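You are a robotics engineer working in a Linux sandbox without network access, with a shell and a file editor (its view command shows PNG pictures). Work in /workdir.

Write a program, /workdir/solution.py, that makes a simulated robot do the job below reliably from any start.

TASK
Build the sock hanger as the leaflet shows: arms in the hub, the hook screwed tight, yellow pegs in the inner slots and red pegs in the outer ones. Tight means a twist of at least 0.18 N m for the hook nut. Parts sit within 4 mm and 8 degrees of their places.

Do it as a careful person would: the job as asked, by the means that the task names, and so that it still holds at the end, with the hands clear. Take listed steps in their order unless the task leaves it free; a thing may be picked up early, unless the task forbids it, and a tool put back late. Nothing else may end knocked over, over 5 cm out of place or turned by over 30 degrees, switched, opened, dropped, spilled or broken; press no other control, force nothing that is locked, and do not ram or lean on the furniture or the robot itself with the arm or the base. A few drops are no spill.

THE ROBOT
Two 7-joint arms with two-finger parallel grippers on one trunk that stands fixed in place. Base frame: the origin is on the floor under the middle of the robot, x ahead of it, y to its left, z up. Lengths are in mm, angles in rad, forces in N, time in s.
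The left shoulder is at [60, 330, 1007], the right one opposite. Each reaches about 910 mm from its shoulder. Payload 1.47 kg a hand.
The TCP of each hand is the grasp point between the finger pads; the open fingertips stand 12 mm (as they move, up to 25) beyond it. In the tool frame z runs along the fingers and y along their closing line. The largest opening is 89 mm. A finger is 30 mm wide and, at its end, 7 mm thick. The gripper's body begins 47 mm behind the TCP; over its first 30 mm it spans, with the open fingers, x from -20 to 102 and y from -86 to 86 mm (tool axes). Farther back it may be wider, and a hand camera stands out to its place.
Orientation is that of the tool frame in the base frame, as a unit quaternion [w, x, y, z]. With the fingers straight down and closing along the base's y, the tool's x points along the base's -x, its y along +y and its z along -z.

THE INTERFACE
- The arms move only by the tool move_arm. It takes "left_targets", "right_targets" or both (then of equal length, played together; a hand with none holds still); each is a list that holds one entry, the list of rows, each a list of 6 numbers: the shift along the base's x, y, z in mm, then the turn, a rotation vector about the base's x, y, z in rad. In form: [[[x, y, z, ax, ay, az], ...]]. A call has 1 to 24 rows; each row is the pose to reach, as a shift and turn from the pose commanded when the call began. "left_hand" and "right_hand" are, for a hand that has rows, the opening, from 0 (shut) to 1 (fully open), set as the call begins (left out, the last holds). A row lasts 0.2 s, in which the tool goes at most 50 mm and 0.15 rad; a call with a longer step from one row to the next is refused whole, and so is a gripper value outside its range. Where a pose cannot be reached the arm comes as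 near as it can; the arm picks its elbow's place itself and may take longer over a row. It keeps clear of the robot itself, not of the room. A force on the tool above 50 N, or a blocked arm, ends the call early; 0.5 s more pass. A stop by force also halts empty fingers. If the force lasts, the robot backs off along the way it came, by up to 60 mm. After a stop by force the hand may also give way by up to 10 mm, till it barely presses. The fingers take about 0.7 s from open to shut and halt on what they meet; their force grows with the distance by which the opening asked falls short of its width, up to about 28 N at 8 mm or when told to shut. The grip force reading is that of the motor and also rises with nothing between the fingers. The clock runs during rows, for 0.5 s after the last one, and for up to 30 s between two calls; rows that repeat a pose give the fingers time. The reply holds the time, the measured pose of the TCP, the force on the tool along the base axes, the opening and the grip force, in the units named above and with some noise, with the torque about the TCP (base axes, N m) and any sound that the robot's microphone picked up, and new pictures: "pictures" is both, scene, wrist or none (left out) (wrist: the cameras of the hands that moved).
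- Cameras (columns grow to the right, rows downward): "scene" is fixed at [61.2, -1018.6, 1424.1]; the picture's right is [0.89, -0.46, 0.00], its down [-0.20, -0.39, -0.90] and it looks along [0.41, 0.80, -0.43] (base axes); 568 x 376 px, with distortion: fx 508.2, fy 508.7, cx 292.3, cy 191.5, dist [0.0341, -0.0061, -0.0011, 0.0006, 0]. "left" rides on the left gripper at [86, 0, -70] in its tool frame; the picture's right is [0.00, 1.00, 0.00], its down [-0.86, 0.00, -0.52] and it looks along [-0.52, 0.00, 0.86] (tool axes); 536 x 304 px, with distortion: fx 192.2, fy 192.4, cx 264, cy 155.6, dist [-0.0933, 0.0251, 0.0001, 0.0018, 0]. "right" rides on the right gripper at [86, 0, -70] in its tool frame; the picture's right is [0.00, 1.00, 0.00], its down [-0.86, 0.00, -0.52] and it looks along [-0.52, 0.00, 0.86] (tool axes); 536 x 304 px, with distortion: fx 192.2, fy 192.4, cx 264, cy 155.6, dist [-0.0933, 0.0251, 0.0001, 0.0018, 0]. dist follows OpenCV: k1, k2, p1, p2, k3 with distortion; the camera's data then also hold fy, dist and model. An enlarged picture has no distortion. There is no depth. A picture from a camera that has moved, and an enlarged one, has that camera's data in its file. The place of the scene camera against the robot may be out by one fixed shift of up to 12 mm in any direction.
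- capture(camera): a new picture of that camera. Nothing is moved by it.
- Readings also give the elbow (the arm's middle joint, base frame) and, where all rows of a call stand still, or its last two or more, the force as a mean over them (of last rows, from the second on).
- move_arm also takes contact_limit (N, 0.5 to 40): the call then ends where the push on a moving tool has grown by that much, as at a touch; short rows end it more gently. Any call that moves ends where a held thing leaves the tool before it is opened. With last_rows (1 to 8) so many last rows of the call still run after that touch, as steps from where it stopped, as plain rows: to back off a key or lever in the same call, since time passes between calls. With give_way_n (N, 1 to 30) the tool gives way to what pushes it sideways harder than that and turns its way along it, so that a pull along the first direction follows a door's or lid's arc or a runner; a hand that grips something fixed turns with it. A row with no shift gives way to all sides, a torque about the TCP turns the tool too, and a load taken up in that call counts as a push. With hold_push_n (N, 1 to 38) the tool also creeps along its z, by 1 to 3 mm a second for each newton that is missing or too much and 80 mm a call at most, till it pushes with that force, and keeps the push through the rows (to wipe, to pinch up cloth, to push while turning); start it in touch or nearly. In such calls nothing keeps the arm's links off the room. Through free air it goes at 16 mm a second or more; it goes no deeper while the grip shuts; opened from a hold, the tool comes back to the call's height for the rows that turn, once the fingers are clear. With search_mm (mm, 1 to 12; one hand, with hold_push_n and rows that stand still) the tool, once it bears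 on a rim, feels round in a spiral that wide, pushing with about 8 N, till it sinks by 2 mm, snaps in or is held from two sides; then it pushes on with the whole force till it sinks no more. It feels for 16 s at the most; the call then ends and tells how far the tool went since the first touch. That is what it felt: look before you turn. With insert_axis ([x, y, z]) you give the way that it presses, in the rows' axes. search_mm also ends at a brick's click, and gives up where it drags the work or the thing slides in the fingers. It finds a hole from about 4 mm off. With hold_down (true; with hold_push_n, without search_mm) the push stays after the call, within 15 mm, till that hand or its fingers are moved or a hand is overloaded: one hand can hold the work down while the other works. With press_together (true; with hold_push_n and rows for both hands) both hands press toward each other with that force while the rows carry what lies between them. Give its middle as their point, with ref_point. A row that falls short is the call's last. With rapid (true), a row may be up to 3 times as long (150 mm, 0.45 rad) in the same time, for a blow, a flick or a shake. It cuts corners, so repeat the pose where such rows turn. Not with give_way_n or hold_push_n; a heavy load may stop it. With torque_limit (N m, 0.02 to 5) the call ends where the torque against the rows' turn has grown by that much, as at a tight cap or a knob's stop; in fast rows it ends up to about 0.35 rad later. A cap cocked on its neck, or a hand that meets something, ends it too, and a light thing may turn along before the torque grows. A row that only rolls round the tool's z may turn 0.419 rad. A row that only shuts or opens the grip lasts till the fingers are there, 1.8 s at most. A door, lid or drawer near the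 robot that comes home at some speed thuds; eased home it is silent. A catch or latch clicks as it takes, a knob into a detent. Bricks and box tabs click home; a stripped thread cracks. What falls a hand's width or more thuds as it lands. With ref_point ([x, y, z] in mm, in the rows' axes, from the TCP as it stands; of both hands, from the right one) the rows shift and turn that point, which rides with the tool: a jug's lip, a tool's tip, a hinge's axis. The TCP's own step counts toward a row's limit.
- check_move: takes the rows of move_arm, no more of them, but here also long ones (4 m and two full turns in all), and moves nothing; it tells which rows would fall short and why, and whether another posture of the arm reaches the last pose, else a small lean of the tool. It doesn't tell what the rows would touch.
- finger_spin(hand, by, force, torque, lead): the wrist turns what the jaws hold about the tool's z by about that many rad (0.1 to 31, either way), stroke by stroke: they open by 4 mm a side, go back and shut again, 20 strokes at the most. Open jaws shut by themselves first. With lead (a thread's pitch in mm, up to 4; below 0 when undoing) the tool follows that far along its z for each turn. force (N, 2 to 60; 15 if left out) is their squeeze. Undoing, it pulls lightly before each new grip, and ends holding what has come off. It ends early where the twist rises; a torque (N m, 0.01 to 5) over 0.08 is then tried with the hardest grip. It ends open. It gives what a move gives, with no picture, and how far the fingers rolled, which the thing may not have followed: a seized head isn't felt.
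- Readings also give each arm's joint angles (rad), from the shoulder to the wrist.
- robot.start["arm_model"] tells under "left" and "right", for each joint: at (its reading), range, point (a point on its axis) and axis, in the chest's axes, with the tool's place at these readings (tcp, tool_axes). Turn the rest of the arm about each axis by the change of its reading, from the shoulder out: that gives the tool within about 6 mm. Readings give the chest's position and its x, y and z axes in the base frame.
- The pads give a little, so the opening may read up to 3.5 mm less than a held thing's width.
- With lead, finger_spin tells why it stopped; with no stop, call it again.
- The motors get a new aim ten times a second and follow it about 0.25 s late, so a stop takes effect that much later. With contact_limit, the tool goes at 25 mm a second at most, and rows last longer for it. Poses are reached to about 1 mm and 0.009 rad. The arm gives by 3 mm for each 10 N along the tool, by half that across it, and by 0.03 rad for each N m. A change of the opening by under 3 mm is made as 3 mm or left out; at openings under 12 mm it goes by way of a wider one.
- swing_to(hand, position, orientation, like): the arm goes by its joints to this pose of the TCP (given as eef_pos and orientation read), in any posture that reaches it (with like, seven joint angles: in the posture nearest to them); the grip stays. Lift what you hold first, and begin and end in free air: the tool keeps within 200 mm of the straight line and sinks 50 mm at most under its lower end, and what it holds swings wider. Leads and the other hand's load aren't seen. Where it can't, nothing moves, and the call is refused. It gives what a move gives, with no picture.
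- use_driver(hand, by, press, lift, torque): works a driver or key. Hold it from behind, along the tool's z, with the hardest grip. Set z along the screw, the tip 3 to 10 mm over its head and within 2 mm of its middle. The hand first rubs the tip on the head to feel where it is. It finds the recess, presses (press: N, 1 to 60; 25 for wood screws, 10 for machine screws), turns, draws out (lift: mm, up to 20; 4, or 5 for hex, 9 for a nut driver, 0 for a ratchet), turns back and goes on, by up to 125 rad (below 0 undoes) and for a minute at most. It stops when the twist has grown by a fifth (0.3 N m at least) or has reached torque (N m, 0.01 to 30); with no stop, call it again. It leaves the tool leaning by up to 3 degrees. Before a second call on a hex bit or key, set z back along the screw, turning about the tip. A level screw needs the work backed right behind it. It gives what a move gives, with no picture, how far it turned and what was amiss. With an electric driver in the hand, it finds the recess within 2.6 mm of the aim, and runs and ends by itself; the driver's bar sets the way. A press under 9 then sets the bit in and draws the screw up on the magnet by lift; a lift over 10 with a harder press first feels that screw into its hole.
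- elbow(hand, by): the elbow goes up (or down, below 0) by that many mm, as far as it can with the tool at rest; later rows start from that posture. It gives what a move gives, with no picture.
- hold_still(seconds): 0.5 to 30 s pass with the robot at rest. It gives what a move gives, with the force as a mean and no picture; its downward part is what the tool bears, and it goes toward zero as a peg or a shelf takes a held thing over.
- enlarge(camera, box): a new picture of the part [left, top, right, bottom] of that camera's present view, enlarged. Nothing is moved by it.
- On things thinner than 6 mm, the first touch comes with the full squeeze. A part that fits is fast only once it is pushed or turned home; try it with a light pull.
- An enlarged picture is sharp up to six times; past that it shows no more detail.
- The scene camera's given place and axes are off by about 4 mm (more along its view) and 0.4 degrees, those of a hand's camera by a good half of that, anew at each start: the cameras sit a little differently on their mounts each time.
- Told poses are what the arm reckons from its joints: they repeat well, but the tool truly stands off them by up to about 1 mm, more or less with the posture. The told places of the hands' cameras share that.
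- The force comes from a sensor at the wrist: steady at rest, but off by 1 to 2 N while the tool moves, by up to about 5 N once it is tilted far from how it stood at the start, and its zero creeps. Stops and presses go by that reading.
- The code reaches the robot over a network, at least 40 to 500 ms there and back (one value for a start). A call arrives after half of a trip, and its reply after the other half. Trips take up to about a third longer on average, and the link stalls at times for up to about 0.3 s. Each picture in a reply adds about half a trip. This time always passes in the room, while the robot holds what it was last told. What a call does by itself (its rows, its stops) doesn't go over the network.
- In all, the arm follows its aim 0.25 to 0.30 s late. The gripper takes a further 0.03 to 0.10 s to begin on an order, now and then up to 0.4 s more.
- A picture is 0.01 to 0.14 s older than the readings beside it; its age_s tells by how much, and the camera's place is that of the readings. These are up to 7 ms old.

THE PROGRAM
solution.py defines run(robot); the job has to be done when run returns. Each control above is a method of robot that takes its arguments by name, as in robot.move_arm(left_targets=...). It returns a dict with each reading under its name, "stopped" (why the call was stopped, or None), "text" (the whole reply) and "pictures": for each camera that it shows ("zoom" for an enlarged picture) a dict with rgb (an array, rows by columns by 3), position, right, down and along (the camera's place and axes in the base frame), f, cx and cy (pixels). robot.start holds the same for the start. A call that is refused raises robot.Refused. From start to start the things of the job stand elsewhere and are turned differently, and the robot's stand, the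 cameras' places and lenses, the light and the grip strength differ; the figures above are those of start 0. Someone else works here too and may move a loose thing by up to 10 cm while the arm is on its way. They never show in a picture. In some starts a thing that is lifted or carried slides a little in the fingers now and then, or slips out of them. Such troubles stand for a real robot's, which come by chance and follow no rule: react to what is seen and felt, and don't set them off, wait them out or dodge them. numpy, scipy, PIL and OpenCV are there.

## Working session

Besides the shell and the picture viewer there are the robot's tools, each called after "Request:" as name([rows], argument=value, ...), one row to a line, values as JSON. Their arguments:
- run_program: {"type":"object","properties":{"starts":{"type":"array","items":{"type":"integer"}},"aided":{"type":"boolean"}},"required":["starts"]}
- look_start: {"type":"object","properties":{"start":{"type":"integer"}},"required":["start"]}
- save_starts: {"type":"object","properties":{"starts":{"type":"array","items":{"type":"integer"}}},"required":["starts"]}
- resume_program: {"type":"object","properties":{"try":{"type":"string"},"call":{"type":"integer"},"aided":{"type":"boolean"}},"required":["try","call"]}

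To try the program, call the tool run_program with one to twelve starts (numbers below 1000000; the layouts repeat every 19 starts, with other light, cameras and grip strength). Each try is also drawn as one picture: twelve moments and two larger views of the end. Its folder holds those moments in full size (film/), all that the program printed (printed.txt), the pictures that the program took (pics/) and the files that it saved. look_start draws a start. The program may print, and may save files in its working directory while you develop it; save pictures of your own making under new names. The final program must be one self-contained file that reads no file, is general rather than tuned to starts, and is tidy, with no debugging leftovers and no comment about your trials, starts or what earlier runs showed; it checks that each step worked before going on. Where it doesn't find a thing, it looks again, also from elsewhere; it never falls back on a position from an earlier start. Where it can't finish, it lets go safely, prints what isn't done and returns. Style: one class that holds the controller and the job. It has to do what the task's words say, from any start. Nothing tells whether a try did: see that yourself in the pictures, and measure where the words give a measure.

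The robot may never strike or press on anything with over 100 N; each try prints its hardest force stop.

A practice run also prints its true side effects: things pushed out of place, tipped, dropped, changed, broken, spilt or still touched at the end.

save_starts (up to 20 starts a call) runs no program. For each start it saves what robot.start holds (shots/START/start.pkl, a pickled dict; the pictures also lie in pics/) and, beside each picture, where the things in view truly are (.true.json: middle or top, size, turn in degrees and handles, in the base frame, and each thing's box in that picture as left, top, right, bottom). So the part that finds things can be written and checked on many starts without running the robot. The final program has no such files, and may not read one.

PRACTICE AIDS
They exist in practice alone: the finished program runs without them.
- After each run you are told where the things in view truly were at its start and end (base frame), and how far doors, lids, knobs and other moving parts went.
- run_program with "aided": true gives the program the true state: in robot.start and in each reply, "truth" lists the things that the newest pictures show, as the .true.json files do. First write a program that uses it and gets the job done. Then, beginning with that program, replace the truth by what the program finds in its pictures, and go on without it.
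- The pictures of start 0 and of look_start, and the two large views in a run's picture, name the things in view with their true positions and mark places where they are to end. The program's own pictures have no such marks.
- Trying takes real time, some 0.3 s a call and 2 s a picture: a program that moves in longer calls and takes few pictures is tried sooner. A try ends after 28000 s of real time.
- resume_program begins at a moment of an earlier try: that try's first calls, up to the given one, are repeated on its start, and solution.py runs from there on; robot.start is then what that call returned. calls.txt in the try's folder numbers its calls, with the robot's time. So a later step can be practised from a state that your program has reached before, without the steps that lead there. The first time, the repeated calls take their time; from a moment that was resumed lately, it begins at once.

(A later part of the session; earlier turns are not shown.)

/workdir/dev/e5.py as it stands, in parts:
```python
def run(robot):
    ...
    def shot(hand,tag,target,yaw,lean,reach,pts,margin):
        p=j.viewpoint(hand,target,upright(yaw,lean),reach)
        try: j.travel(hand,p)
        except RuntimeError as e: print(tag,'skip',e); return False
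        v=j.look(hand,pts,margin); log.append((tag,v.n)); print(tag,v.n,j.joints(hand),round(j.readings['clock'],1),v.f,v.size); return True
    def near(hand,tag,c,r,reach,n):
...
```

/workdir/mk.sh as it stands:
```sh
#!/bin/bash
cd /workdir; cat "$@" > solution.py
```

Request:
run_program(starts=[19,1,2,3,4,5,6,7,8,9], aided=true)

```text
start 19: the program ran to its end; ended at 97 s after 65 calls; force stops 0; side effects: none; picture: runs/009_start19/film.png
truly, at the start (base frame, mm): sock hanger hub middle [621.0, 136.0, 798.0], turned -176.0 degrees; hanger arm middle [493.0, 258.0, 750.0], turned 173.0 degrees; hanger peg middle [465.0, -267.0, 784.0], turned -88.0 degrees; hanger peg middle [462.0, -163.0, 784.0], turned -88.0 degrees; hanger arm middle [630.0, 477.0, 755.0], turned -97.0 degrees; hanger peg middle [542.0, -316.0, 784.0], turned -88.0 degrees; hanger peg middle [467.0, -319.0, 784.0], turned -88.0 degrees; hanger arm middle [575.0, 388.0, 758.0], turned -86.0 degrees; hanger peg middle [538.0, -212.0, 784.0], turned -88.0 degrees; hanger peg middle [540.0, -264.0, 784.0], turned -88.0 degrees; hanger arm middle [735.0, 337.0, 754.0], turned 97.0 degrees; hanger peg middle [464.0, -215.0, 784.0], turned -88.0 degrees; hanger peg middle [537.0, -160.0, 784.0], turned -88.0 degrees; hook nut middle [724.0, -219.0, 765.0], turned -89.0 degrees; hanger peg board middle [554.0, -238.0, 758.0], turned -88.0 degrees; hanger arm board middle [565.0, 389.0, 748.0], turned -86.0 degrees
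truly, at the end (base frame, mm): sock hanger hub middle [621.0, 136.0, 798.0], turned -176.0 degrees; hanger arm middle [493.0, 258.0, 750.0], turned 173.0 degrees; hanger peg middle [465.0, -267.0, 784.0], turned -88.0 degrees; hanger peg middle [462.0, -163.0, 784.0], turned -88.0 degrees; hanger arm middle [630.0, 477.0, 755.0], turned -97.0 degrees; hanger peg middle [542.0, -316.0, 784.0], turned -88.0 degrees; hanger peg middle [467.0, -319.0, 784.0], turned -88.0 degrees; hanger arm middle [575.0, 388.0, 758.0], turned -86.0 degrees; hanger peg middle [538.0, -212.0, 784.0], turned -88.0 degrees; hanger peg middle [540.0, -264.0, 784.0], turned -88.0 degrees; hanger arm middle [735.0, 337.0, 754.0], turned 97.0 degrees; hanger peg middle [464.0, -215.0, 784.0], turned -88.0 degrees; hanger peg middle [537.0, -160.0, 784.0], turned -88.0 degrees; hook nut middle [724.0, -219.0, 765.0], turned -89.0 degrees
survey 1 [ 0.03  0.04 -0.27  1.51 -0.26  1.52  1.33] 12.0 337.2 [536 306]
survey 2 [-0.1   0.08 -0.18  1.43  0.27  1.71 -1.83] 17.9 337.2 [536 306]
survey 4 [ 0.17  0.05  0.06  1.5   0.26  1.53 -1.34] 22.8 337.2 [536 306]
hub 6 [ 0.24  0.02  0.09  2.1  -0.    0.75  0.  ] 27.1 473.6 [536 306]
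hub 7 [ 0.57  0.48 -0.04  1.41 -0.26  1.32  1.84] 31.5 473.6 [536 306]
hub 8 [ 0.09  0.48  0.05  1.4   0.25  1.32 -1.83] 38.0 473.6 [536 306]
arm 9 [ 0.14 -0.35  0.02  2.76  0.01  0.46 -0.01] 43.4 374.9 [536 306]
arm 10 [-0.23  0.13 -0.02  2.23  0.01  0.51 -0.01] 46.5 374.9 [536 306]
arm 11 [-0.16 -0.09  0.04  2.49  0.01  0.47 -0.01] 49.3 374.9 [536 306]
arm 12 [-0.02  0.38  0.01  1.88 -0.    0.61  0.  ] 52.5 374.9 [536 306]
survey 13 [-0.01  0.01  0.12  1.54  0.27  1.56 -1.46] 60.0 337.2 [536 306]
survey 15 [ 0.05  0.02  0.1   1.51 -0.27  1.65  1.71] 66.2 337.2 [536 306]
nut 16 [ 0.13  0.36  0.04  1.87 -0.02  0.64  0.01] 70.5 559.8 [536 306]
nut 17 [-0.04  0.88  0.04  0.96  0.24  1.36 -1.81] 77.7 559.8 [536 306]
nut 18 [ 0.37  0.88 -0.03  0.96 -0.25  1.36  1.81] 85.2 559.8 [536 306]
peg 19 [ 0.15 -0.56  0.    2.79  0.01  0.65 -0.01] 90.8 626.2 [536 306]
peg 20 [ 0.38 -0.46  0.01  2.72  0.01  0.61 -0.01] 93.4 626.2 [536 306]

start 1: the program ran to its end; ended at 96 s after 64 calls; force stops 0; side effects: none; picture: runs/009_start1/film.png
truly, at the start (base frame, mm): sock hanger hub middle [500.0, 298.0, 798.0], turned 27.0 degrees; hanger arm middle [368.0, 565.0, 758.0], turned -94.0 degrees; hanger peg middle [374.0, -8.0, 784.0], turned -93.0 degrees; hanger peg middle [380.0, 96.0, 784.0], turned -93.0 degrees; hanger arm middle [407.0, 536.0, 758.0], turned -88.0 degrees; hanger peg middle [446.0, -64.0, 784.0], turned -93.0 degrees; hanger peg middle [371.0, -60.0, 784.0], turned -93.0 degrees; hanger arm middle [498.0, 564.0, 755.0], turned -104.0 degrees; hanger peg middle [452.0, 40.0, 784.0], turned -93.0 degrees; hanger peg middle [449.0, -12.0, 784.0], turned -93.0 degrees; hanger arm middle [598.0, 520.0, 752.0], turned -34.0 degrees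; hanger peg middle [377.0, 44.0, 784.0], turned -93.0 degrees; hanger peg middle [455.0, 92.0, 784.0], turned -93.0 degrees; hook nut middle [588.0, 65.0, 773.0], turned -26.0 degrees; hanger peg board middle [465.0, 13.0, 758.0], turned -93.0 degrees; yellow plug middle [674.0, -67.0, 754.0], turned -90.0 degrees
truly, at the end (base frame, mm): sock hanger hub middle [500.0, 298.0, 798.0], turned 27.0 degrees; hanger arm middle [368.0, 565.0, 758.0], turned -94.0 degrees; hanger peg middle [374.0, -8.0, 784.0], turned -93.0 degrees; hanger peg middle [380.0, 96.0, 784.0], turned -93.0 degrees; hanger arm middle [407.0, 536.0, 758.0], turned -88.0 degrees; hanger peg middle [446.0, -64.0, 784.0], turned -93.0 degrees; hanger peg middle [371.0, -60.0, 784.0], turned -93.0 degrees; hanger arm middle [498.0, 564.0, 755.0], turned -104.0 degrees; hanger peg middle [452.0, 40.0, 784.0], turned -93.0 degrees; hanger peg middle [449.0, -12.0, 784.0], turned -93.0 degrees; hanger arm middle [598.0, 520.0, 752.0], turned -34.0 degrees; hanger peg middle [377.0, 44.0, 784.0], turned -93.0 degrees; hanger peg middle [455.0, 92.0, 784.0], turned -93.0 degrees; hook nut middle [588.0, 65.0, 773.0], turned -26.0 degrees; hanger arm board middle [468.0, 558.0, 748.0], turned -94.0 degrees
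survey 1 [ 0.05  0.05 -0.29  1.5  -0.25  1.53  1.33] 12.3 337.2 [536 306]
survey 2 [-0.09  0.08 -0.2   1.44  0.27  1.7  -1.83] 18.2 337.2 [536 306]
survey 4 [ 0.19  0.05  0.04  1.5   0.26  1.53 -1.34] 21.6 337.2 [536 306]
hub 6 [ 0.07 -0.52  0.    2.6   0.    0.78 -0.01] 26.8 473.6 [536 306]
hub 7 [ 0.3  -0.03  0.04  2.07 -0.28  1.19  1.96] 31.4 473.6 [536 306]
hub 8 [ 0.07 -0.03 -0.26  2.07  0.27  1.19 -1.96] 38.2 473.6 [536 306]
arm 9 [-0.66 -0.59  0.01  2.91  0.01  0.56 -0.01] 42.8 374.9 [536 306]
arm 10 [-0.53 -0.52 -0.01  2.86 -0.01  0.53  0.  ] 45.3 374.9 [536 306]
arm 11 [-0.49 -0.15  0.    2.57  0.01  0.46 -0.01] 48.9 374.9 [536 306]
arm 12 [-0.41  0.08  0.07  2.3  -0.    0.49 -0.  ] 52.4 374.9 [536 306]
survey 13 [-0.02  0.02  0.13  1.53  0.26  1.57 -1.46] 59.7 337.2 [536 306]
survey 15 [ 0.04  0.03  0.11  1.5  -0.27  1.65  1.71] 66.0 337.2 [536 306]
nut 16 [ 0.63  0.3   0.01  1.93 -0.01  0.63  0.  ] 70.3 559.8 [536 306]
nut 17 [ 0.45  0.8   0.01  1.08  0.27  1.33 -1.83] 74.7 559.8 [536 306]
nut 18 [ 0.84  0.79 -0.03  1.09 -0.25  1.31  1.82] 81.1 559.8 [536 306]
peg 19 [ 0.82 -0.4  -0.02  2.67 -0.01  0.59  0.  ] 86.6 626.2 [536 306]
peg 20 [ 0.88 -0.11  0.04  2.4   0.01  0.58 -0.01] 90.8 626.2 [536 306]

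start 2: the program ran to its end; ended at 92 s after 64 calls; force stops 0; side effects: none; picture: runs/009_start2/film.png
truly, at the start (base frame, mm): sock hanger hub middle [499.0, 168.0, 798.0], turned 37.0 degrees; hanger arm middle [317.0, 376.0, 758.0], turned -104.0 degrees; hanger peg middle [326.0, -236.0, 784.0], turned -97.0 degrees; hanger peg middle [337.0, -133.0, 784.0], turned -97.0 degrees; hanger arm middle [305.0, 517.0, 754.0], turned 82.0 degrees; hanger peg middle [394.0, -296.0, 784.0], turned -97.0 degrees; hanger peg middle [320.0, -288.0, 784.0], turned -97.0 degrees; hanger arm middle [450.0, 516.0, 755.0], turned -43.0 degrees; hanger peg middle [406.0, -193.0, 784.0], turned -97.0 degrees; hanger peg middle [400.0, -245.0, 784.0], turned -97.0 degrees; hanger arm middle [566.0, 303.0, 748.0], turned 46.0 degrees; hanger peg middle [332.0, -185.0, 784.0], turned -97.0 degrees; hanger peg middle [412.0, -141.0, 784.0], turned -97.0 degrees; hook nut middle [522.0, -170.0, 773.0], turned 15.0 degrees; red plug middle [624.0, -343.0, 754.0], turned -90.0 degrees; hanger peg board middle [418.0, -221.0, 758.0], turned -97.0 degrees
truly, at the end (base frame, mm): sock hanger hub middle [499.0, 168.0, 798.0], turned 37.0 degrees; hanger arm middle [317.0, 376.0, 758.0], turned -104.0 degrees; hanger peg middle [326.0, -236.0, 784.0], turned -97.0 degrees; hanger peg middle [337.0, -133.0, 784.0], turned -97.0 degrees; hanger arm middle [305.0, 517.0, 754.0], turned 82.0 degrees; hanger peg middle [394.0, -296.0, 784.0], turned -97.0 degrees; hanger peg middle [320.0, -288.0, 784.0], turned -97.0 degrees; hanger arm middle [450.0, 516.0, 755.0], turned -43.0 degrees; hanger peg middle [406.0, -193.0, 784.0], turned -97.0 degrees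; hanger peg middle [400.0, -245.0, 784.0], turned -97.0 degrees; hanger arm middle [566.0, 303.0, 748.0], turned 46.0 degrees; hanger peg middle [332.0, -185.0, 784.0], turned -97.0 degrees; hanger peg middle [412.0, -141.0, 784.0], turned -97.0 degrees; hook nut middle [522.0, -170.0, 773.0], turned 15.0 degrees; hanger arm board middle [422.0, 419.0, 748.0], turned -95.0 degrees
survey 1 [ 0.03  0.05 -0.27  1.5  -0.25  1.53  1.33] 10.7 337.2 [536 306]
survey 2 [-0.11  0.08 -0.18  1.44  0.28  1.7  -1.83] 15.9 337.2 [536 306]
survey 4 [ 0.17  0.05  0.07  1.5   0.26  1.53 -1.33] 19.9 337.2 [536 306]
hub 6 [ 0.34 -0.41  0.01  2.53  0.01  0.76 -0.01] 23.3 473.6 [536 306]
hub 7 [ 0.53  0.06  0.08  1.97 -0.28  1.2   1.94] 27.2 473.6 [536 306]
hub 8 [ 0.14  0.06 -0.05  1.97  0.28  1.2  -1.94] 33.3 473.6 [536 306]
arm skip the left hand has no free way
arm 9 [ 0.25 -0.52  0.    2.76 -0.29  1.04  2.16] 39.6 374.9 [536 306]
arm skip the left hand has no free way
arm 10 [-0.29 -0.34  0.    2.63 -0.31  0.97  2.12] 42.1 374.9 [536 306]
arm 11 [-0.43 -0.39 -0.02  2.78 -0.01  0.48  0.01] 46.3 374.9 [536 306]
arm 12 [ 0.04 -0.1   0.02  2.54  0.01  0.44 -0.  ] 48.7 374.9 [536 306]
survey 13 [ 0.    0.02  0.11  1.53  0.27  1.56 -1.46] 56.1 337.2 [536 306]
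survey 15 [ 0.06  0.02  0.1   1.51 -0.27  1.65  1.71] 61.5 337.2 [536 306]
nut 16 [ 0.34 -0.22 -0.01  2.57 -0.01  0.52  0.  ] 66.0 559.8 [536 306]
nut 17 [ 0.08  0.19  0.02  2.    0.3   1.03 -1.97] 70.0 559.8 [536 306]
nut 18 [ 0.56  0.19  0.01  2.01 -0.31  1.03  1.98] 77.1 559.8 [536 306]
peg skip the right hand has no free way
peg 19 [-0.05 -0.49 -0.01  2.64  0.27  1.11 -2.1 ] 83.4 626.2 [536 306]
peg 20 [ 0.6  -0.92  0.01  2.97  0.02  0.82 -0.02] 87.5 626.2 [536 306]

start 3: the program ran to its end; ended at 89 s after 64 calls; force stops 0; side effects: none; picture: runs/009_start3/film.png
truly, at the start (base frame, mm): sock hanger hub middle [727.0, 146.0, 798.0], turned 71.0 degrees; hanger arm middle [571.0, 517.0, 755.0], turned -65.0 degrees; hanger peg middle [540.0, -125.0, 784.0], turned -89.0 degrees; hanger peg middle [538.0, -21.0, 784.0], turned -89.0 degrees; hanger arm middle [579.0, 374.0, 757.0], turned -81.0 degrees; hanger peg middle [616.0, -175.0, 784.0], turned -89.0 degrees; hanger peg middle [541.0, -177.0, 784.0], turned -89.0 degrees; hanger arm middle [698.0, 404.0, 756.0], turned -43.0 degrees; hanger peg middle [614.0, -71.0, 784.0], turned -89.0 degrees; hanger peg middle [615.0, -123.0, 784.0], turned -89.0 degrees; hanger arm middle [720.0, 529.0, 755.0], turned 136.0 degrees; hanger peg middle [539.0, -73.0, 784.0], turned -89.0 degrees; hanger peg middle [613.0, -19.0, 784.0], turned -89.0 degrees; hook nut middle [739.0, -47.0, 771.0], turned -2.0 degrees; hanger peg board middle [630.0, -97.0, 758.0], turned -89.0 degrees
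truly, at the end (base frame, mm): sock hanger hub middle [727.0, 146.0, 798.0], turned 71.0 degrees; hanger arm middle [571.0, 517.0, 755.0], turned -65.0 degrees; hanger peg middle [540.0, -125.0, 784.0], turned -89.0 degrees; hanger peg middle [538.0, -21.0, 784.0], turned -89.0 degrees; hanger arm middle [579.0, 374.0, 757.0], turned -81.0 degrees; hanger peg middle [616.0, -175.0, 784.0], turned -89.0 degrees; hanger peg middle [541.0, -177.0, 784.0], turned -89.0 degrees; hanger arm middle [698.0, 404.0, 756.0], turned -43.0 degrees; hanger peg middle [614.0, -71.0, 784.0], turned -89.0 degrees; hanger peg middle [615.0, -123.0, 784.0], turned -89.0 degrees; hanger arm middle [720.0, 529.0, 755.0], turned 136.0 degrees; hanger peg middle [539.0, -73.0, 784.0], turned -89.0 degrees; hanger peg middle [613.0, -19.0, 784.0], turned -89.0 degrees; hook nut middle [739.0, -47.0, 771.0], turned -2.0 degrees
survey 1 [ 0.09  0.04 -0.33  1.51 -0.25  1.52  1.33] 11.7 336.0 [536 306]
survey 2 [-0.25  0.09 -0.02  1.42  0.26  1.71 -1.82] 17.4 336.0 [536 306]
survey 4 [ 0.03  0.06  0.21  1.49  0.25  1.53 -1.34] 21.9 336.0 [536 306]
hub 6 [ 0.26  0.34  0.    1.68  0.    0.86 -0.  ] 25.9 473.6 [536 306]
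hub skip the left hand has no free way
hub skip the left hand has no free way
hub skip the left hand has no free way
hub 7 [ 0.54  0.35 -0.01  1.8  -0.74  0.82  1.53] 29.8 473.6 [536 306]
hub 8 [-0.04  0.35  0.05  1.79  0.72  0.82 -1.53] 36.3 473.6 [536 306]
arm 9 [-0.26 -0.01 -0.09  2.4   0.    0.48 -0.01] 40.1 374.9 [536 306]
arm 10 [-0.12 -0.08  0.04  2.48  0.01  0.47 -0.01] 42.7 374.9 [536 306]
arm 11 [-0.13  0.28  0.02  2.02 -0.01  0.57  0.  ] 45.5 374.9 [536 306]
arm 12 [-0.3   0.43  0.    1.81 -0.01  0.64  0.  ] 47.9 374.9 [536 306]
survey 13 [-0.01  0.01  0.12  1.54  0.27  1.56 -1.46] 56.3 336.0 [536 306]
survey 15 [ 0.05  0.03  0.11  1.5  -0.27  1.65  1.71] 62.3 336.0 [536 306]
nut 16 [ 0.38  0.56  0.02  1.55 -0.02  0.76  0.01] 66.5 559.8 [536 306]
nut skip the right hand has no free way
nut skip the right hand has no free way
nut skip the right hand has no free way
nut 17 [ 0.13  0.59  0.04  1.63  0.76  0.74 -1.56] 70.5 559.8 [536 306]
nut 18 [ 0.64  0.59 -0.02  1.63 -0.77  0.75  1.56] 77.1 559.8 [536 306]
peg 19 [ 0.42 -0.14 -0.02  2.44 -0.01  0.58  0.01] 81.0 626.2 [536 306]
peg 20 [ 0.5   0.01  0.07  2.27  0.01  0.59 -0.01] 84.9 626.2 [536 306]

start 4: the program ran to its end; ended at 97 s after 65 calls; force stops 0; side effects: none; picture: runs/009_start4/film.png
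truly, at the start (base frame, mm): sock hanger hub middle [411.0, 187.0, 798.0], turned 154.0 degrees; hanger arm middle [291.0, 561.0, 753.0], turned -165.0 degrees; hanger peg middle [336.0, -167.0, 784.0], turned -86.0 degrees; hanger peg middle [328.0, -63.0, 784.0], turned -86.0 degrees; hanger arm middle [332.0, 353.0, 753.0], turned -139.0 degrees; hanger peg middle [415.0, -213.0, 784.0], turned -86.0 degrees; hanger peg middle [340.0, -218.0, 784.0], turned -86.0 degrees; hanger arm middle [468.0, 494.0, 755.0], turned 92.0 degrees; hanger peg middle [407.0, -109.0, 784.0], turned -86.0 degrees; hanger peg middle [411.0, -161.0, 784.0], turned -86.0 degrees; hanger arm middle [530.0, 461.0, 755.0], turned -85.0 degrees; hanger peg middle [332.0, -115.0, 784.0], turned -86.0 degrees; hanger peg middle [403.0, -57.0, 784.0], turned -86.0 degrees; hook nut middle [495.0, -221.0, 773.0], turned 75.0 degrees; hanger peg board middle [424.0, -134.0, 758.0], turned -86.0 degrees; sock hanger leaflet middle [740.0, 115.0, 873.0], turned -87.0 degrees
truly, at the end (base frame, mm): sock hanger hub middle [411.0, 187.0, 798.0], turned 154.0 degrees; hanger arm middle [291.0, 561.0, 753.0], turned -165.0 degrees; hanger peg middle [336.0, -167.0, 784.0], turned -86.0 degrees; hanger peg middle [328.0, -63.0, 784.0], turned -86.0 degrees; hanger arm middle [332.0, 353.0, 753.0], turned -139.0 degrees; hanger peg middle [415.0, -213.0, 784.0], turned -86.0 degrees; hanger peg middle [340.0, -218.0, 784.0], turned -86.0 degrees; hanger arm middle [468.0, 494.0, 755.0], turned 92.0 degrees; hanger peg middle [407.0, -109.0, 784.0], turned -86.0 degrees; hanger peg middle [411.0, -161.0, 784.0], turned -86.0 degrees; hanger arm middle [530.0, 461.0, 755.0], turned -85.0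 degrees; hanger peg middle [332.0, -115.0, 784.0], turned -86.0 degrees; hanger peg middle [403.0, -57.0, 784.0], turned -86.0 degrees; hook nut middle [495.0, -221.0, 773.0], turned 75.0 degrees; hanger arm board middle [412.0, 476.0, 748.0], turned -85.0 degrees
survey 1 [ 0.06  0.05 -0.3   1.5  -0.25  1.53  1.33] 11.7 337.2 [536 306]
survey 2 [-0.08  0.08 -0.21  1.44  0.27  1.7  -1.83] 17.4 337.2 [536 306]
survey 4 [ 0.19  0.05  0.04  1.5   0.26  1.53 -1.34] 22.0 337.2 [536 306]
hub 6 [ 0.38 -0.78  0.01  2.76  0.01  0.89 -0.01] 27.0 473.6 [536 306]
hub 7 [ 0.7  -0.23 -0.    2.28 -0.28  1.19  2.  ] 31.6 473.6 [536 306]
hub 8 [ 0.1  -0.22 -0.02  2.27  0.27  1.19 -1.99] 38.2 473.6 [536 306]
arm skip the left hand has no free way
arm 9 [-0.48 -0.27  0.04  2.58 -0.31  0.95  2.1 ] 45.0 374.9 [536 306]
arm skip the left hand has no free way
arm 10 [ 0.29 -0.47  0.04  2.74 -0.28  0.99  2.14] 48.0 374.9 [536 306]
arm 11 [-0.37 -0.36 -0.02  2.75 -0.02  0.48  0.01] 52.6 374.9 [536 306]
arm 12 [-0.29 -0.19  0.02  2.6   0.01  0.46 -0.01] 55.0 374.9 [536 306]
survey 13 [-0.01  0.02  0.12  1.53  0.27  1.57 -1.46] 62.0 337.2 [536 306]
survey 15 [ 0.05  0.03  0.11  1.5  -0.27  1.65  1.71] 67.9 337.2 [536 306]
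nut 16 [ 0.26 -0.37 -0.02  2.7  -0.01  0.54  0.01] 72.9 559.8 [536 306]
nut 17 [ 0.06  0.07 -0.07  2.15  0.32  1.01 -2.  ] 77.4 559.8 [536 306]
nut 18 [ 0.45  0.07  0.05  2.16 -0.31  1.01  2.  ] 84.0 559.8 [536 306]
peg 19 [ 0.52 -1.05  0.01  3.02  0.01  0.9  -0.01] 89.4 626.2 [536 306]
peg 20 [ 0.77 -0.71  0.01  2.88  0.02  0.71 -0.01] 91.9 626.2 [536 306]

start 5: the program ran to its end; ended at 85 s after 63 calls; force stops 0; side effects: none; picture: runs/009_start5/film.png
truly, at the start (base frame, mm): sock hanger hub middle [660.0, 143.0, 798.0], turned 151.0 degrees; hanger arm middle [473.0, 304.0, 752.0], turned -150.0 degrees; hanger peg middle [486.0, -247.0, 784.0], turned -91.0 degrees; hanger peg middle [488.0, -143.0, 784.0], turned -91.0 degrees; hanger arm middle [646.0, 383.0, 756.0], turned 167.0 degrees; hanger peg middle [561.0, -301.0, 784.0], turned -91.0 degrees; hanger peg middle [486.0, -299.0, 784.0], turned -91.0 degrees; hanger arm middle [418.0, 449.0, 751.0], turned -91.0 degrees; hanger peg middle [562.0, -197.0, 784.0], turned -91.0 degrees; hanger peg middle [561.0, -249.0, 784.0], turned -91.0 degrees; hanger arm middle [676.0, 511.0, 755.0], turned 46.0 degrees; hanger peg middle [487.0, -195.0, 784.0], turned -91.0 degrees; hanger peg middle [563.0, -145.0, 784.0], turned -91.0 degrees; hook nut middle [609.0, -127.0, 773.0], turned 103.0 degrees; hanger peg board middle [577.0, -223.0, 758.0], turned -91.0 degrees
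truly, at the end (base frame, mm): sock hanger hub middle [660.0, 143.0, 798.0], turned 151.0 degrees; hanger arm middle [473.0, 304.0, 752.0], turned -150.0 degrees; hanger peg middle [486.0, -247.0, 784.0], turned -91.0 degrees; hanger peg middle [488.0, -143.0, 784.0], turned -91.0 degrees; hanger arm middle [646.0, 383.0, 756.0], turned 167.0 degrees; hanger peg middle [561.0, -301.0, 784.0], turned -91.0 degrees; hanger peg middle [486.0, -299.0, 784.0], turned -91.0 degrees; hanger arm middle [418.0, 449.0, 751.0], turned -91.0 degrees; hanger peg middle [562.0, -197.0, 784.0], turned -91.0 degrees; hanger peg middle [561.0, -249.0, 784.0], turned -91.0 degrees; hanger arm middle [676.0, 511.0, 755.0], turned 46.0 degrees; hanger peg middle [487.0, -195.0, 784.0], turned -91.0 degrees; hanger peg middle [563.0, -145.0, 784.0], turned -91.0 degrees; hook nut middle [609.0, -127.0, 773.0], turned 103.0 degrees
survey 1 [-0.23  0.04  0.    1.5  -0.26  1.53  1.34] 11.2 337.2 [536 306]
survey 2 [-0.32  0.08  0.05  1.43  0.26  1.7  -1.82] 16.6 337.2 [536 306]
survey 4 [-0.04  0.05  0.28  1.5   0.25  1.53 -1.33] 19.3 337.2 [536 306]
hub 6 [ 0.25  0.13  0.05  1.96 -0.01  0.78  0.  ] 22.9 473.6 [536 306]
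hub 7 [ 0.5   0.62  0.    1.18 -0.27  1.4   1.82] 26.8 473.6 [536 306]
hub 8 [ 0.08  0.64  0.04  1.15  0.24  1.41 -1.8 ] 32.8 473.6 [536 306]
arm 9 [ 0.06 -0.46 -0.    2.84  0.    0.49 -0.01] 37.6 374.9 [536 306]
arm 10 [-0.02  0.12 -0.07  2.24  0.01  0.51 -0.01] 41.7 374.9 [536 306]
arm 11 [-0.32 -0.63 -0.    2.95 -0.    0.55  0.  ] 46.0 374.9 [536 306]
arm 12 [-0.29  0.28  0.    2.02  0.    0.57 -0.01] 49.1 374.9 [536 306]
survey 13 [-0.01  0.02  0.12  1.53  0.27  1.57 -1.46] 55.4 337.2 [536 306]
survey 15 [ 0.05  0.02  0.1   1.51 -0.27  1.65  1.71] 61.0 337.2 [536 306]
nut 16 [ 0.33  0.08  0.02  2.23 -0.01  0.56  0.  ] 64.8 559.8 [536 306]
nut 17 [ 0.1   0.5   0.06  1.56  0.26  1.15 -1.88] 68.8 559.8 [536 306]
nut 18 [ 0.58  0.5  -0.03  1.57 -0.27  1.15  1.89] 75.0 559.8 [536 306]
peg 19 [ 0.19 -0.46  0.    2.72 -0.    0.61  0.  ] 79.9 626.2 [536 306]
peg 20 [ 0.4  -0.33  0.02  2.62  0.    0.59  0.  ] 82.2 626.2 [536 306]

start 6: the program ran to its end; ended at 109 s after 64 calls; force stops 0; side effects: none; picture: runs/009_start6/film.png
truly, at the start (base frame, mm): sock hanger hub middle [581.0, 125.0, 798.0], turned -102.0 degrees; hanger arm middle [446.0, 458.0, 750.0], turned 51.0 degrees; hanger peg middle [469.0, -246.0, 784.0], turned -91.0 degrees; hanger peg middle [470.0, -142.0, 784.0], turned -91.0 degrees; hanger arm middle [459.0, 309.0, 755.0], turned -111.0 degrees; hanger peg middle [544.0, -299.0, 784.0], turned -91.0 degrees; hanger peg middle [469.0, -298.0, 784.0], turned -91.0 degrees; hanger arm middle [578.0, 349.0, 758.0], turned -123.0 degrees; hanger peg middle [545.0, -195.0, 784.0], turned -91.0 degrees; hanger peg middle [544.0, -247.0, 784.0], turned -91.0 degrees; hanger arm middle [661.0, 327.0, 756.0], turned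 78.0 degrees; hanger peg middle [470.0, -194.0, 784.0], turned -91.0 degrees; hanger peg middle [545.0, -143.0, 784.0], turned -91.0 degrees; hook nut middle [674.0, -128.0, 773.0], turned -8.0 degrees; hanger peg board middle [560.0, -221.0, 758.0], turned -91.0 degrees; hanger arm board middle [579.0, 378.0, 748.0], turned -88.0 degrees
truly, at the end (base frame, mm): sock hanger hub middle [581.0, 125.0, 798.0], turned -102.0 degrees; hanger arm middle [446.0, 458.0, 750.0], turned 51.0 degrees; hanger peg middle [469.0, -246.0, 784.0], turned -91.0 degrees; hanger peg middle [470.0, -142.0, 784.0], turned -91.0 degrees; hanger arm middle [459.0, 309.0, 755.0], turned -111.0 degrees; hanger peg middle [544.0, -299.0, 784.0], turned -91.0 degrees; hanger peg middle [469.0, -298.0, 784.0], turned -91.0 degrees; hanger arm middle [578.0, 349.0, 758.0], turned -123.0 degrees; hanger peg middle [545.0, -195.0, 784.0], turned -91.0 degrees; hanger peg middle [544.0, -247.0, 784.0], turned -91.0 degrees; hanger arm middle [661.0, 327.0, 756.0], turned 78.0 degrees; hanger peg middle [470.0, -194.0, 784.0], turned -91.0 degrees; hanger peg middle [545.0, -143.0, 784.0], turned -91.0 degrees; hook nut middle [674.0, -128.0, 773.0], turned -8.0 degrees
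survey 1 [ 0.06  0.04 -0.3   1.5  -0.25  1.53  1.33] 12.7 337.2 [536 306]
survey 2 [-0.08  0.08 -0.2   1.44  0.27  1.7  -1.83] 19.1 337.2 [536 306]
survey 4 [ 0.19  0.05  0.04  1.5   0.26  1.53 -1.34] 24.8 337.2 [536 306]
hub 6 [ 0.24 -0.09  0.13  2.22  0.02  0.74 -0.02] 29.8 473.6 [536 306]
hub 7 [ 0.6   0.35 -0.01  1.59 -0.28  1.27  1.88] 34.8 473.6 [536 306]
hub 8 [ 0.11  0.36  0.06  1.58  0.25  1.27 -1.86] 41.9 473.6 [536 306]
arm 9 [-0.33 -0.48  0.01  2.86  0.01  0.49 -0.01] 48.1 374.9 [536 306]
arm 10 [ 0.05 -0.53  0.    2.88  0.    0.52 -0.01] 51.5 374.9 [536 306]
arm 11 [-0.01 -0.09 -0.03  2.49 -0.    0.47 -0.  ] 55.7 374.9 [536 306]
arm 12 [ 0.01  0.16 -0.01  2.19  0.01  0.52 -0.  ] 59.8 374.9 [536 306]
survey 13 [-0.02  0.02  0.12  1.53  0.27  1.56 -1.46] 69.5 337.2 [536 306]
survey 15 [ 0.04  0.02  0.11  1.51 -0.27  1.65  1.7 ] 76.5 337.2 [536 306]
nut 16 [ 0.27  0.27  0.04  1.98 -0.02  0.62  0.01] 81.3 559.8 [536 306]
nut 17 [ 0.1   0.74  0.04  1.18  0.25  1.29 -1.83] 86.3 559.8 [536 306]
nut 18 [ 0.52  0.73 -0.02  1.19 -0.26  1.28  1.84] 94.8 559.8 [536 306]
peg 19 [ 0.2  -0.53  0.    2.77  0.    0.64 -0.01] 101.1 626.2 [536 306]
peg 20 [ 0.42 -0.39  0.01  2.67  0.01  0.6  -0.  ] 104.3 626.2 [536 306]

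start 7: the program ran to its end; ended at 94 s after 63 calls; force stops 0; side effects: none; picture: runs/009_start7/film.png
truly, at the start (base frame, mm): sock hanger hub middle [482.0, 107.0, 798.0], turned 13.0 degrees; hanger arm middle [396.0, 338.0, 755.0], turned 179.0 degrees; hanger peg middle [372.0, -218.0, 784.0], turned -89.0 degrees; hanger peg middle [370.0, -114.0, 784.0], turned -89.0 degrees; hanger arm middle [360.0, 500.0, 755.0], turned -88.0 degrees; hanger peg middle [447.0, -269.0, 784.0], turned -89.0 degrees; hanger peg middle [372.0, -270.0, 784.0], turned -89.0 degrees; hanger arm middle [572.0, 311.0, 754.0], turned -24.0 degrees; hanger peg middle [446.0, -165.0, 784.0], turned -89.0 degrees; hanger peg middle [447.0, -217.0, 784.0], turned -89.0 degrees; hanger arm middle [572.0, 464.0, 755.0], turned 169.0 degrees; hanger peg middle [371.0, -166.0, 784.0], turned -89.0 degrees; hanger peg middle [445.0, -113.0, 784.0], turned -89.0 degrees; hook nut middle [403.0, -324.0, 771.0], turned -97.0 degrees; hanger peg board middle [461.0, -190.0, 758.0], turned -89.0 degrees; red plug middle [674.0, -343.0, 754.0], turned -90.0 degrees
truly, at the end (base frame, mm): sock hanger hub middle [482.0, 107.0, 798.0], turned 13.0 degrees; hanger arm middle [396.0, 338.0, 755.0], turned 179.0 degrees; hanger peg middle [372.0, -218.0, 784.0], turned -89.0 degrees; hanger peg middle [370.0, -114.0, 784.0], turned -89.0 degrees; hanger arm middle [360.0, 500.0, 755.0], turned -88.0 degrees; hanger peg middle [447.0, -269.0, 784.0], turned -89.0 degrees; hanger peg middle [372.0, -270.0, 784.0], turned -89.0 degrees; hanger arm middle [572.0, 311.0, 754.0], turned -24.0 degrees; hanger peg middle [446.0, -165.0, 784.0], turned -89.0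 degrees; hanger peg middle [447.0, -217.0, 784.0], turned -89.0 degrees; hanger arm middle [572.0, 464.0, 755.0], turned 169.0 degrees; hanger peg middle [371.0, -166.0, 784.0], turned -89.0 degrees; hanger peg middle [445.0, -113.0, 784.0], turned -89.0 degrees; hook nut middle [403.0, -324.0, 771.0], turned -97.0 degrees; hanger arm board middle [480.0, 424.0, 748.0], turned -92.0 degrees
survey 1 [-0.02  0.05 -0.21  1.5  -0.26  1.53  1.34] 11.3 337.2 [536 306]
survey 2 [-0.15  0.08 -0.14  1.43  0.27  1.71 -1.83] 17.1 337.2 [536 306]
survey 4 [ 0.13  0.05  0.1   1.49  0.26  1.54 -1.34] 20.4 337.2 [536 306]
hub 6 [ 0.47 -0.38  0.02  2.5   0.01  0.75 -0.01] 24.5 473.6 [536 306]
hub 7 [ 0.64  0.09  0.1   1.94 -0.29  1.2   1.94] 28.9 473.6 [536 306]
hub 8 [ 0.2   0.09  0.04  1.93  0.27  1.2  -1.93] 35.5 473.6 [536 306]
arm 9 [-0.03 -0.89  0.    3.06  0.    0.69 -0.  ] 40.7 374.9 [536 306]
arm 10 [-0.52 -0.82 -0.01  3.04 -0.01  0.66  0.  ] 43.6 374.9 [536 306]
arm 11 [ 0.02 -0.1   0.01  2.51  0.    0.46 -0.  ] 46.8 374.9 [536 306]
arm 12 [-0.13 -0.05 -0.13  2.45 -0.01  0.47 -0.  ] 51.0 374.9 [536 306]
survey 13 [ 0.    0.02  0.1   1.53  0.26  1.57 -1.46] 59.5 337.2 [536 306]
survey 15 [ 0.06  0.03  0.1   1.5  -0.27  1.66  1.71] 65.5 337.2 [536 306]
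nut 16 [ 0.02 -0.87 -0.01  3.01 -0.    0.74 -0.  ] 70.6 559.8 [536 306]
nut 17 [-0.3  -0.25 -0.01  2.5   0.3   1.   -2.08] 75.3 559.8 [536 306]
nut 18 [ 0.31 -0.25  0.04  2.51 -0.29  1.    2.07] 82.2 559.8 [536 306]
peg 19 [ 0.34 -0.98  0.    3.    0.01  0.85 -0.01] 86.8 626.2 [536 306]
peg 20 [ 0.59 -0.71  0.01  2.88  0.02  0.71 -0.01] 89.5 626.2 [536 306]

start 8: the program ran to its end; ended at 98 s after 64 calls; force stops 0; side effects: none; picture: runs/009_start8/film.png
truly, at the start (base frame, mm): sock hanger hub middle [629.0, 149.0, 798.0], turned -152.0 degrees; hanger arm middle [441.0, 321.0, 753.0], turned -30.0 degrees; hanger peg middle [433.0, -268.0, 784.0], turned -83.0 degrees; hanger peg middle [421.0, -165.0, 784.0], turned -83.0 degrees; hanger arm middle [464.0, 524.0, 754.0], turned 115.0 degrees; hanger peg middle [514.0, -311.0, 784.0], turned -83.0 degrees; hanger peg middle [439.0, -319.0, 784.0], turned -83.0 degrees; hanger arm middle [590.0, 518.0, 755.0], turned 38.0 degrees; hanger peg middle [502.0, -207.0, 784.0], turned -83.0 degrees; hanger peg middle [508.0, -259.0, 784.0], turned -83.0 degrees; hanger arm middle [660.0, 336.0, 750.0], turned 135.0 degrees; hanger peg middle [427.0, -216.0, 784.0], turned -83.0 degrees; hanger peg middle [495.0, -156.0, 784.0], turned -83.0 degrees; hook nut middle [552.0, -66.0, 756.0], turned 110.0 degrees; hanger peg board middle [520.0, -231.0, 758.0], turned -83.0 degrees; sock hanger leaflet middle [845.0, 113.0, 873.0], turned -91.0 degrees
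truly, at the end (base frame, mm): sock hanger hub middle [629.0, 149.0, 798.0], turned -152.0 degrees; hanger arm middle [441.0, 321.0, 753.0], turned -30.0 degrees; hanger peg middle [433.0, -268.0, 784.0], turned -83.0 degrees; hanger peg middle [421.0, -165.0, 784.0], turned -83.0 degrees; hanger arm middle [464.0, 524.0, 754.0], turned 115.0 degrees; hanger peg middle [514.0, -311.0, 784.0], turned -83.0 degrees; hanger peg middle [439.0, -319.0, 784.0], turned -83.0 degrees; hanger arm middle [590.0, 518.0, 755.0], turned 38.0 degrees; hanger peg middle [502.0, -207.0, 784.0], turned -83.0 degrees; hanger peg middle [508.0, -259.0, 784.0], turned -83.0 degrees; hanger arm middle [660.0, 336.0, 750.0], turned 135.0 degrees; hanger peg middle [427.0, -216.0, 784.0], turned -83.0 degrees; hanger peg middle [495.0, -156.0, 784.0], turned -83.0 degrees; hook nut middle [552.0, -66.0, 756.0], turned 110.0 degrees; hanger arm board middle [517.0, 447.0, 748.0], turned -83.0 degrees
survey 1 [ 0.06  0.04 -0.3   1.51 -0.25  1.52  1.33] 12.0 337.2 [536 306]
survey 2 [-0.08  0.08 -0.21  1.44  0.28  1.7  -1.83] 17.9 337.2 [536 306]
survey 4 [ 0.2   0.04  0.04  1.5   0.26  1.52 -1.34] 22.8 337.2 [536 306]
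hub 6 [ 0.26  0.03  0.05  2.09  0.    0.75 -0.  ] 27.0 473.6 [536 306]
hub 7 [ 0.53  0.49 -0.02  1.38 -0.27  1.33  1.84] 31.4 473.6 [536 306]
hub 8 [ 0.05  0.5   0.07  1.38  0.24  1.33 -1.82] 37.9 473.6 [536 306]
arm 9 [ 0.02 -0.61  0.    2.94  0.01  0.55 -0.01] 43.5 374.9 [536 306]
arm 10 [-0.44 -0.33 -0.01  2.73 -0.    0.47  0.  ] 46.6 374.9 [536 306]
arm 11 [-0.38  0.05  0.03  2.33  0.    0.48  0.  ] 51.0 374.9 [536 306]
arm 12 [-0.02  0.17  0.01  2.2  -0.01  0.51  0.  ] 55.3 374.9 [536 306]
survey 13 [-0.01  0.01  0.11  1.53  0.27  1.56 -1.46] 62.5 337.2 [536 306]
survey 15 [ 0.05  0.02  0.1   1.51 -0.27  1.65  1.71] 68.7 337.2 [536 306]
nut 16 [ 0.2   0.04  0.29  2.35 -0.02  0.49  0.01] 74.3 559.8 [536 306]
nut 17 [ 0.3   0.43 -0.02  1.72  0.31  1.07 -1.95] 78.9 559.8 [536 306]
nut 18 [ 0.73  0.43 -0.03  1.72 -0.29  1.07  1.93] 85.6 559.8 [536 306]
peg 19 [ 0.16 -0.72  0.    2.88  0.    0.71 -0.  ] 91.5 626.2 [536 306]
peg 20 [ 0.42 -0.63  0.    2.83  0.01  0.67 -0.01] 94.2 626.2 [536 306]

start 9: the program ran to its end; ended at 90 s after 62 calls; force stops 0; side effects: none; picture: runs/009_start9/film.png
truly, at the start (base frame, mm): sock hanger hub middle [706.0, 0.0, 798.0], turned -79.0 degrees; hanger arm middle [732.0, 493.0, 755.0], turned -81.0 degrees; hanger peg middle [518.0, -281.0, 784.0], turned -93.0 degrees; hanger peg middle [524.0, -177.0, 784.0], turned -93.0 degrees; hanger arm middle [575.0, 410.0, 758.0], turned -89.0 degrees; hanger peg middle [590.0, -337.0, 784.0], turned -93.0 degrees; hanger peg middle [515.0, -333.0, 784.0], turned -93.0 degrees; hanger arm middle [734.0, 264.0, 747.0], turned 16.0 degrees; hanger peg middle [596.0, -233.0, 784.0], turned -93.0 degrees; hanger peg middle [593.0, -285.0, 784.0],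 turned -93.0 degrees; hanger arm middle [679.0, 383.0, 755.0], turned -15.0 degrees; hanger peg middle [521.0, -229.0, 784.0], turned -93.0 degrees; hanger peg middle [599.0, -181.0, 784.0], turned -93.0 degrees; hook nut middle [664.0, -166.0, 773.0], turned -116.0 degrees; hanger peg board middle [609.0, -259.0, 758.0], turned -93.0 degrees
truly, at the end (base frame, mm): sock hanger hub middle [706.0, 0.0, 798.0], turned -79.0 degrees; hanger arm middle [732.0, 493.0, 755.0], turned -81.0 degrees; hanger peg middle [518.0, -281.0, 784.0], turned -93.0 degrees; hanger peg middle [524.0, -177.0, 784.0], turned -93.0 degrees; hanger arm middle [575.0, 410.0, 758.0], turned -89.0 degrees; hanger peg middle [590.0, -337.0, 784.0], turned -93.0 degrees; hanger peg middle [515.0, -333.0, 784.0], turned -93.0 degrees; hanger arm middle [734.0, 264.0, 747.0], turned 16.0 degrees; hanger peg middle [596.0, -233.0, 784.0], turned -93.0 degrees; hanger peg middle [593.0, -285.0, 784.0], turned -93.0 degrees; hanger arm middle [679.0, 383.0, 755.0], turned -15.0 degrees; hanger peg middle [521.0, -229.0, 784.0], turned -93.0 degrees; hanger peg middle [599.0, -181.0, 784.0], turned -93.0 degrees; hook nut middle [664.0, -166.0, 773.0], turned -116.0 degrees
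survey 1 [-0.    0.04 -0.24  1.51 -0.25  1.53  1.33] 11.0 337.2 [536 306]
survey 2 [-0.13  0.07 -0.16  1.44  0.27  1.7  -1.83] 16.8 337.2 [536 306]
survey 4 [ 0.15  0.05  0.09  1.5   0.26  1.53 -1.34] 21.5 337.2 [536 306]
hub 6 [ 0.51  0.46 -0.05  1.51  0.03  0.9  -0.02] 25.4 473.6 [536 306]
hub skip the left hand has no free way
hub skip the left hand has no free way
hub skip the left hand has no free way
hub 7 [ 0.74  0.45 -0.01  1.65 -0.71  0.85  1.49] 29.3 473.6 [536 306]
hub 8 [ 0.21  0.46  0.01  1.64  0.71  0.85 -1.48] 35.8 473.6 [536 306]
arm 9 [-0.24  0.43  0.01  1.8  -0.01  0.63  0.  ] 39.6 374.9 [536 306]
arm 10 [-0.2  -0.08  0.04  2.48  0.    0.48 -0.  ] 42.6 374.9 [536 306]
arm 11 [ 0.09  0.4   0.    1.87 -0.    0.59  0.  ] 47.0 374.9 [536 306]
arm 12 [-0.08  0.22 -0.01  2.11  0.    0.54 -0.  ] 49.6 374.9 [536 306]
survey 13 [ 0.    0.01  0.1   1.53  0.26  1.57 -1.46] 58.2 337.2 [536 306]
survey 15 [ 0.06  0.02  0.09  1.51 -0.27  1.65  1.71] 64.1 337.2 [536 306]
nut 16 [ 0.24  0.21  0.02  2.07 -0.01  0.59  0.  ] 68.2 559.8 [536 306]
nut 17 [ 0.05  0.65  0.04  1.32  0.26  1.24 -1.85] 72.4 559.8 [536 306]
nut 18 [ 0.48  0.64 -0.03  1.33 -0.26  1.23  1.86] 78.7 559.8 [536 306]
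peg 19 [ 0.11 -0.36  0.    2.64 -0.    0.59  0.01] 83.9 626.2 [536 306]
peg 20 [ 0.3  -0.25  0.02  2.55  0.01  0.58 -0.01] 86.5 626.2 [536 306]
```

```bash
ls /workdir/runs
```

```text
002_start1
003_start10
004_start0
005_start5
006_start5
007_start6
008_start0
009_start1
009_start19
009_start2
009_start3
009_start4
009_start5
009_start6
009_start7
009_start8
009_start9
```

```bash
cd /workdir && sed -i "s/; print(tag,v.n,j.joints(hand),round(j.readings\['clock'\],1),v.f,v.size)//; s/print(tag,'skip',e); //" dev/e5.py && grep -c print dev/e5.py; ./mk.sh dev/p1_geometry.py dev/p2_vision.py dev/p3_control.py dev/dbg.py dev/e5.py; python -c "import solution"
```

```text
0
```

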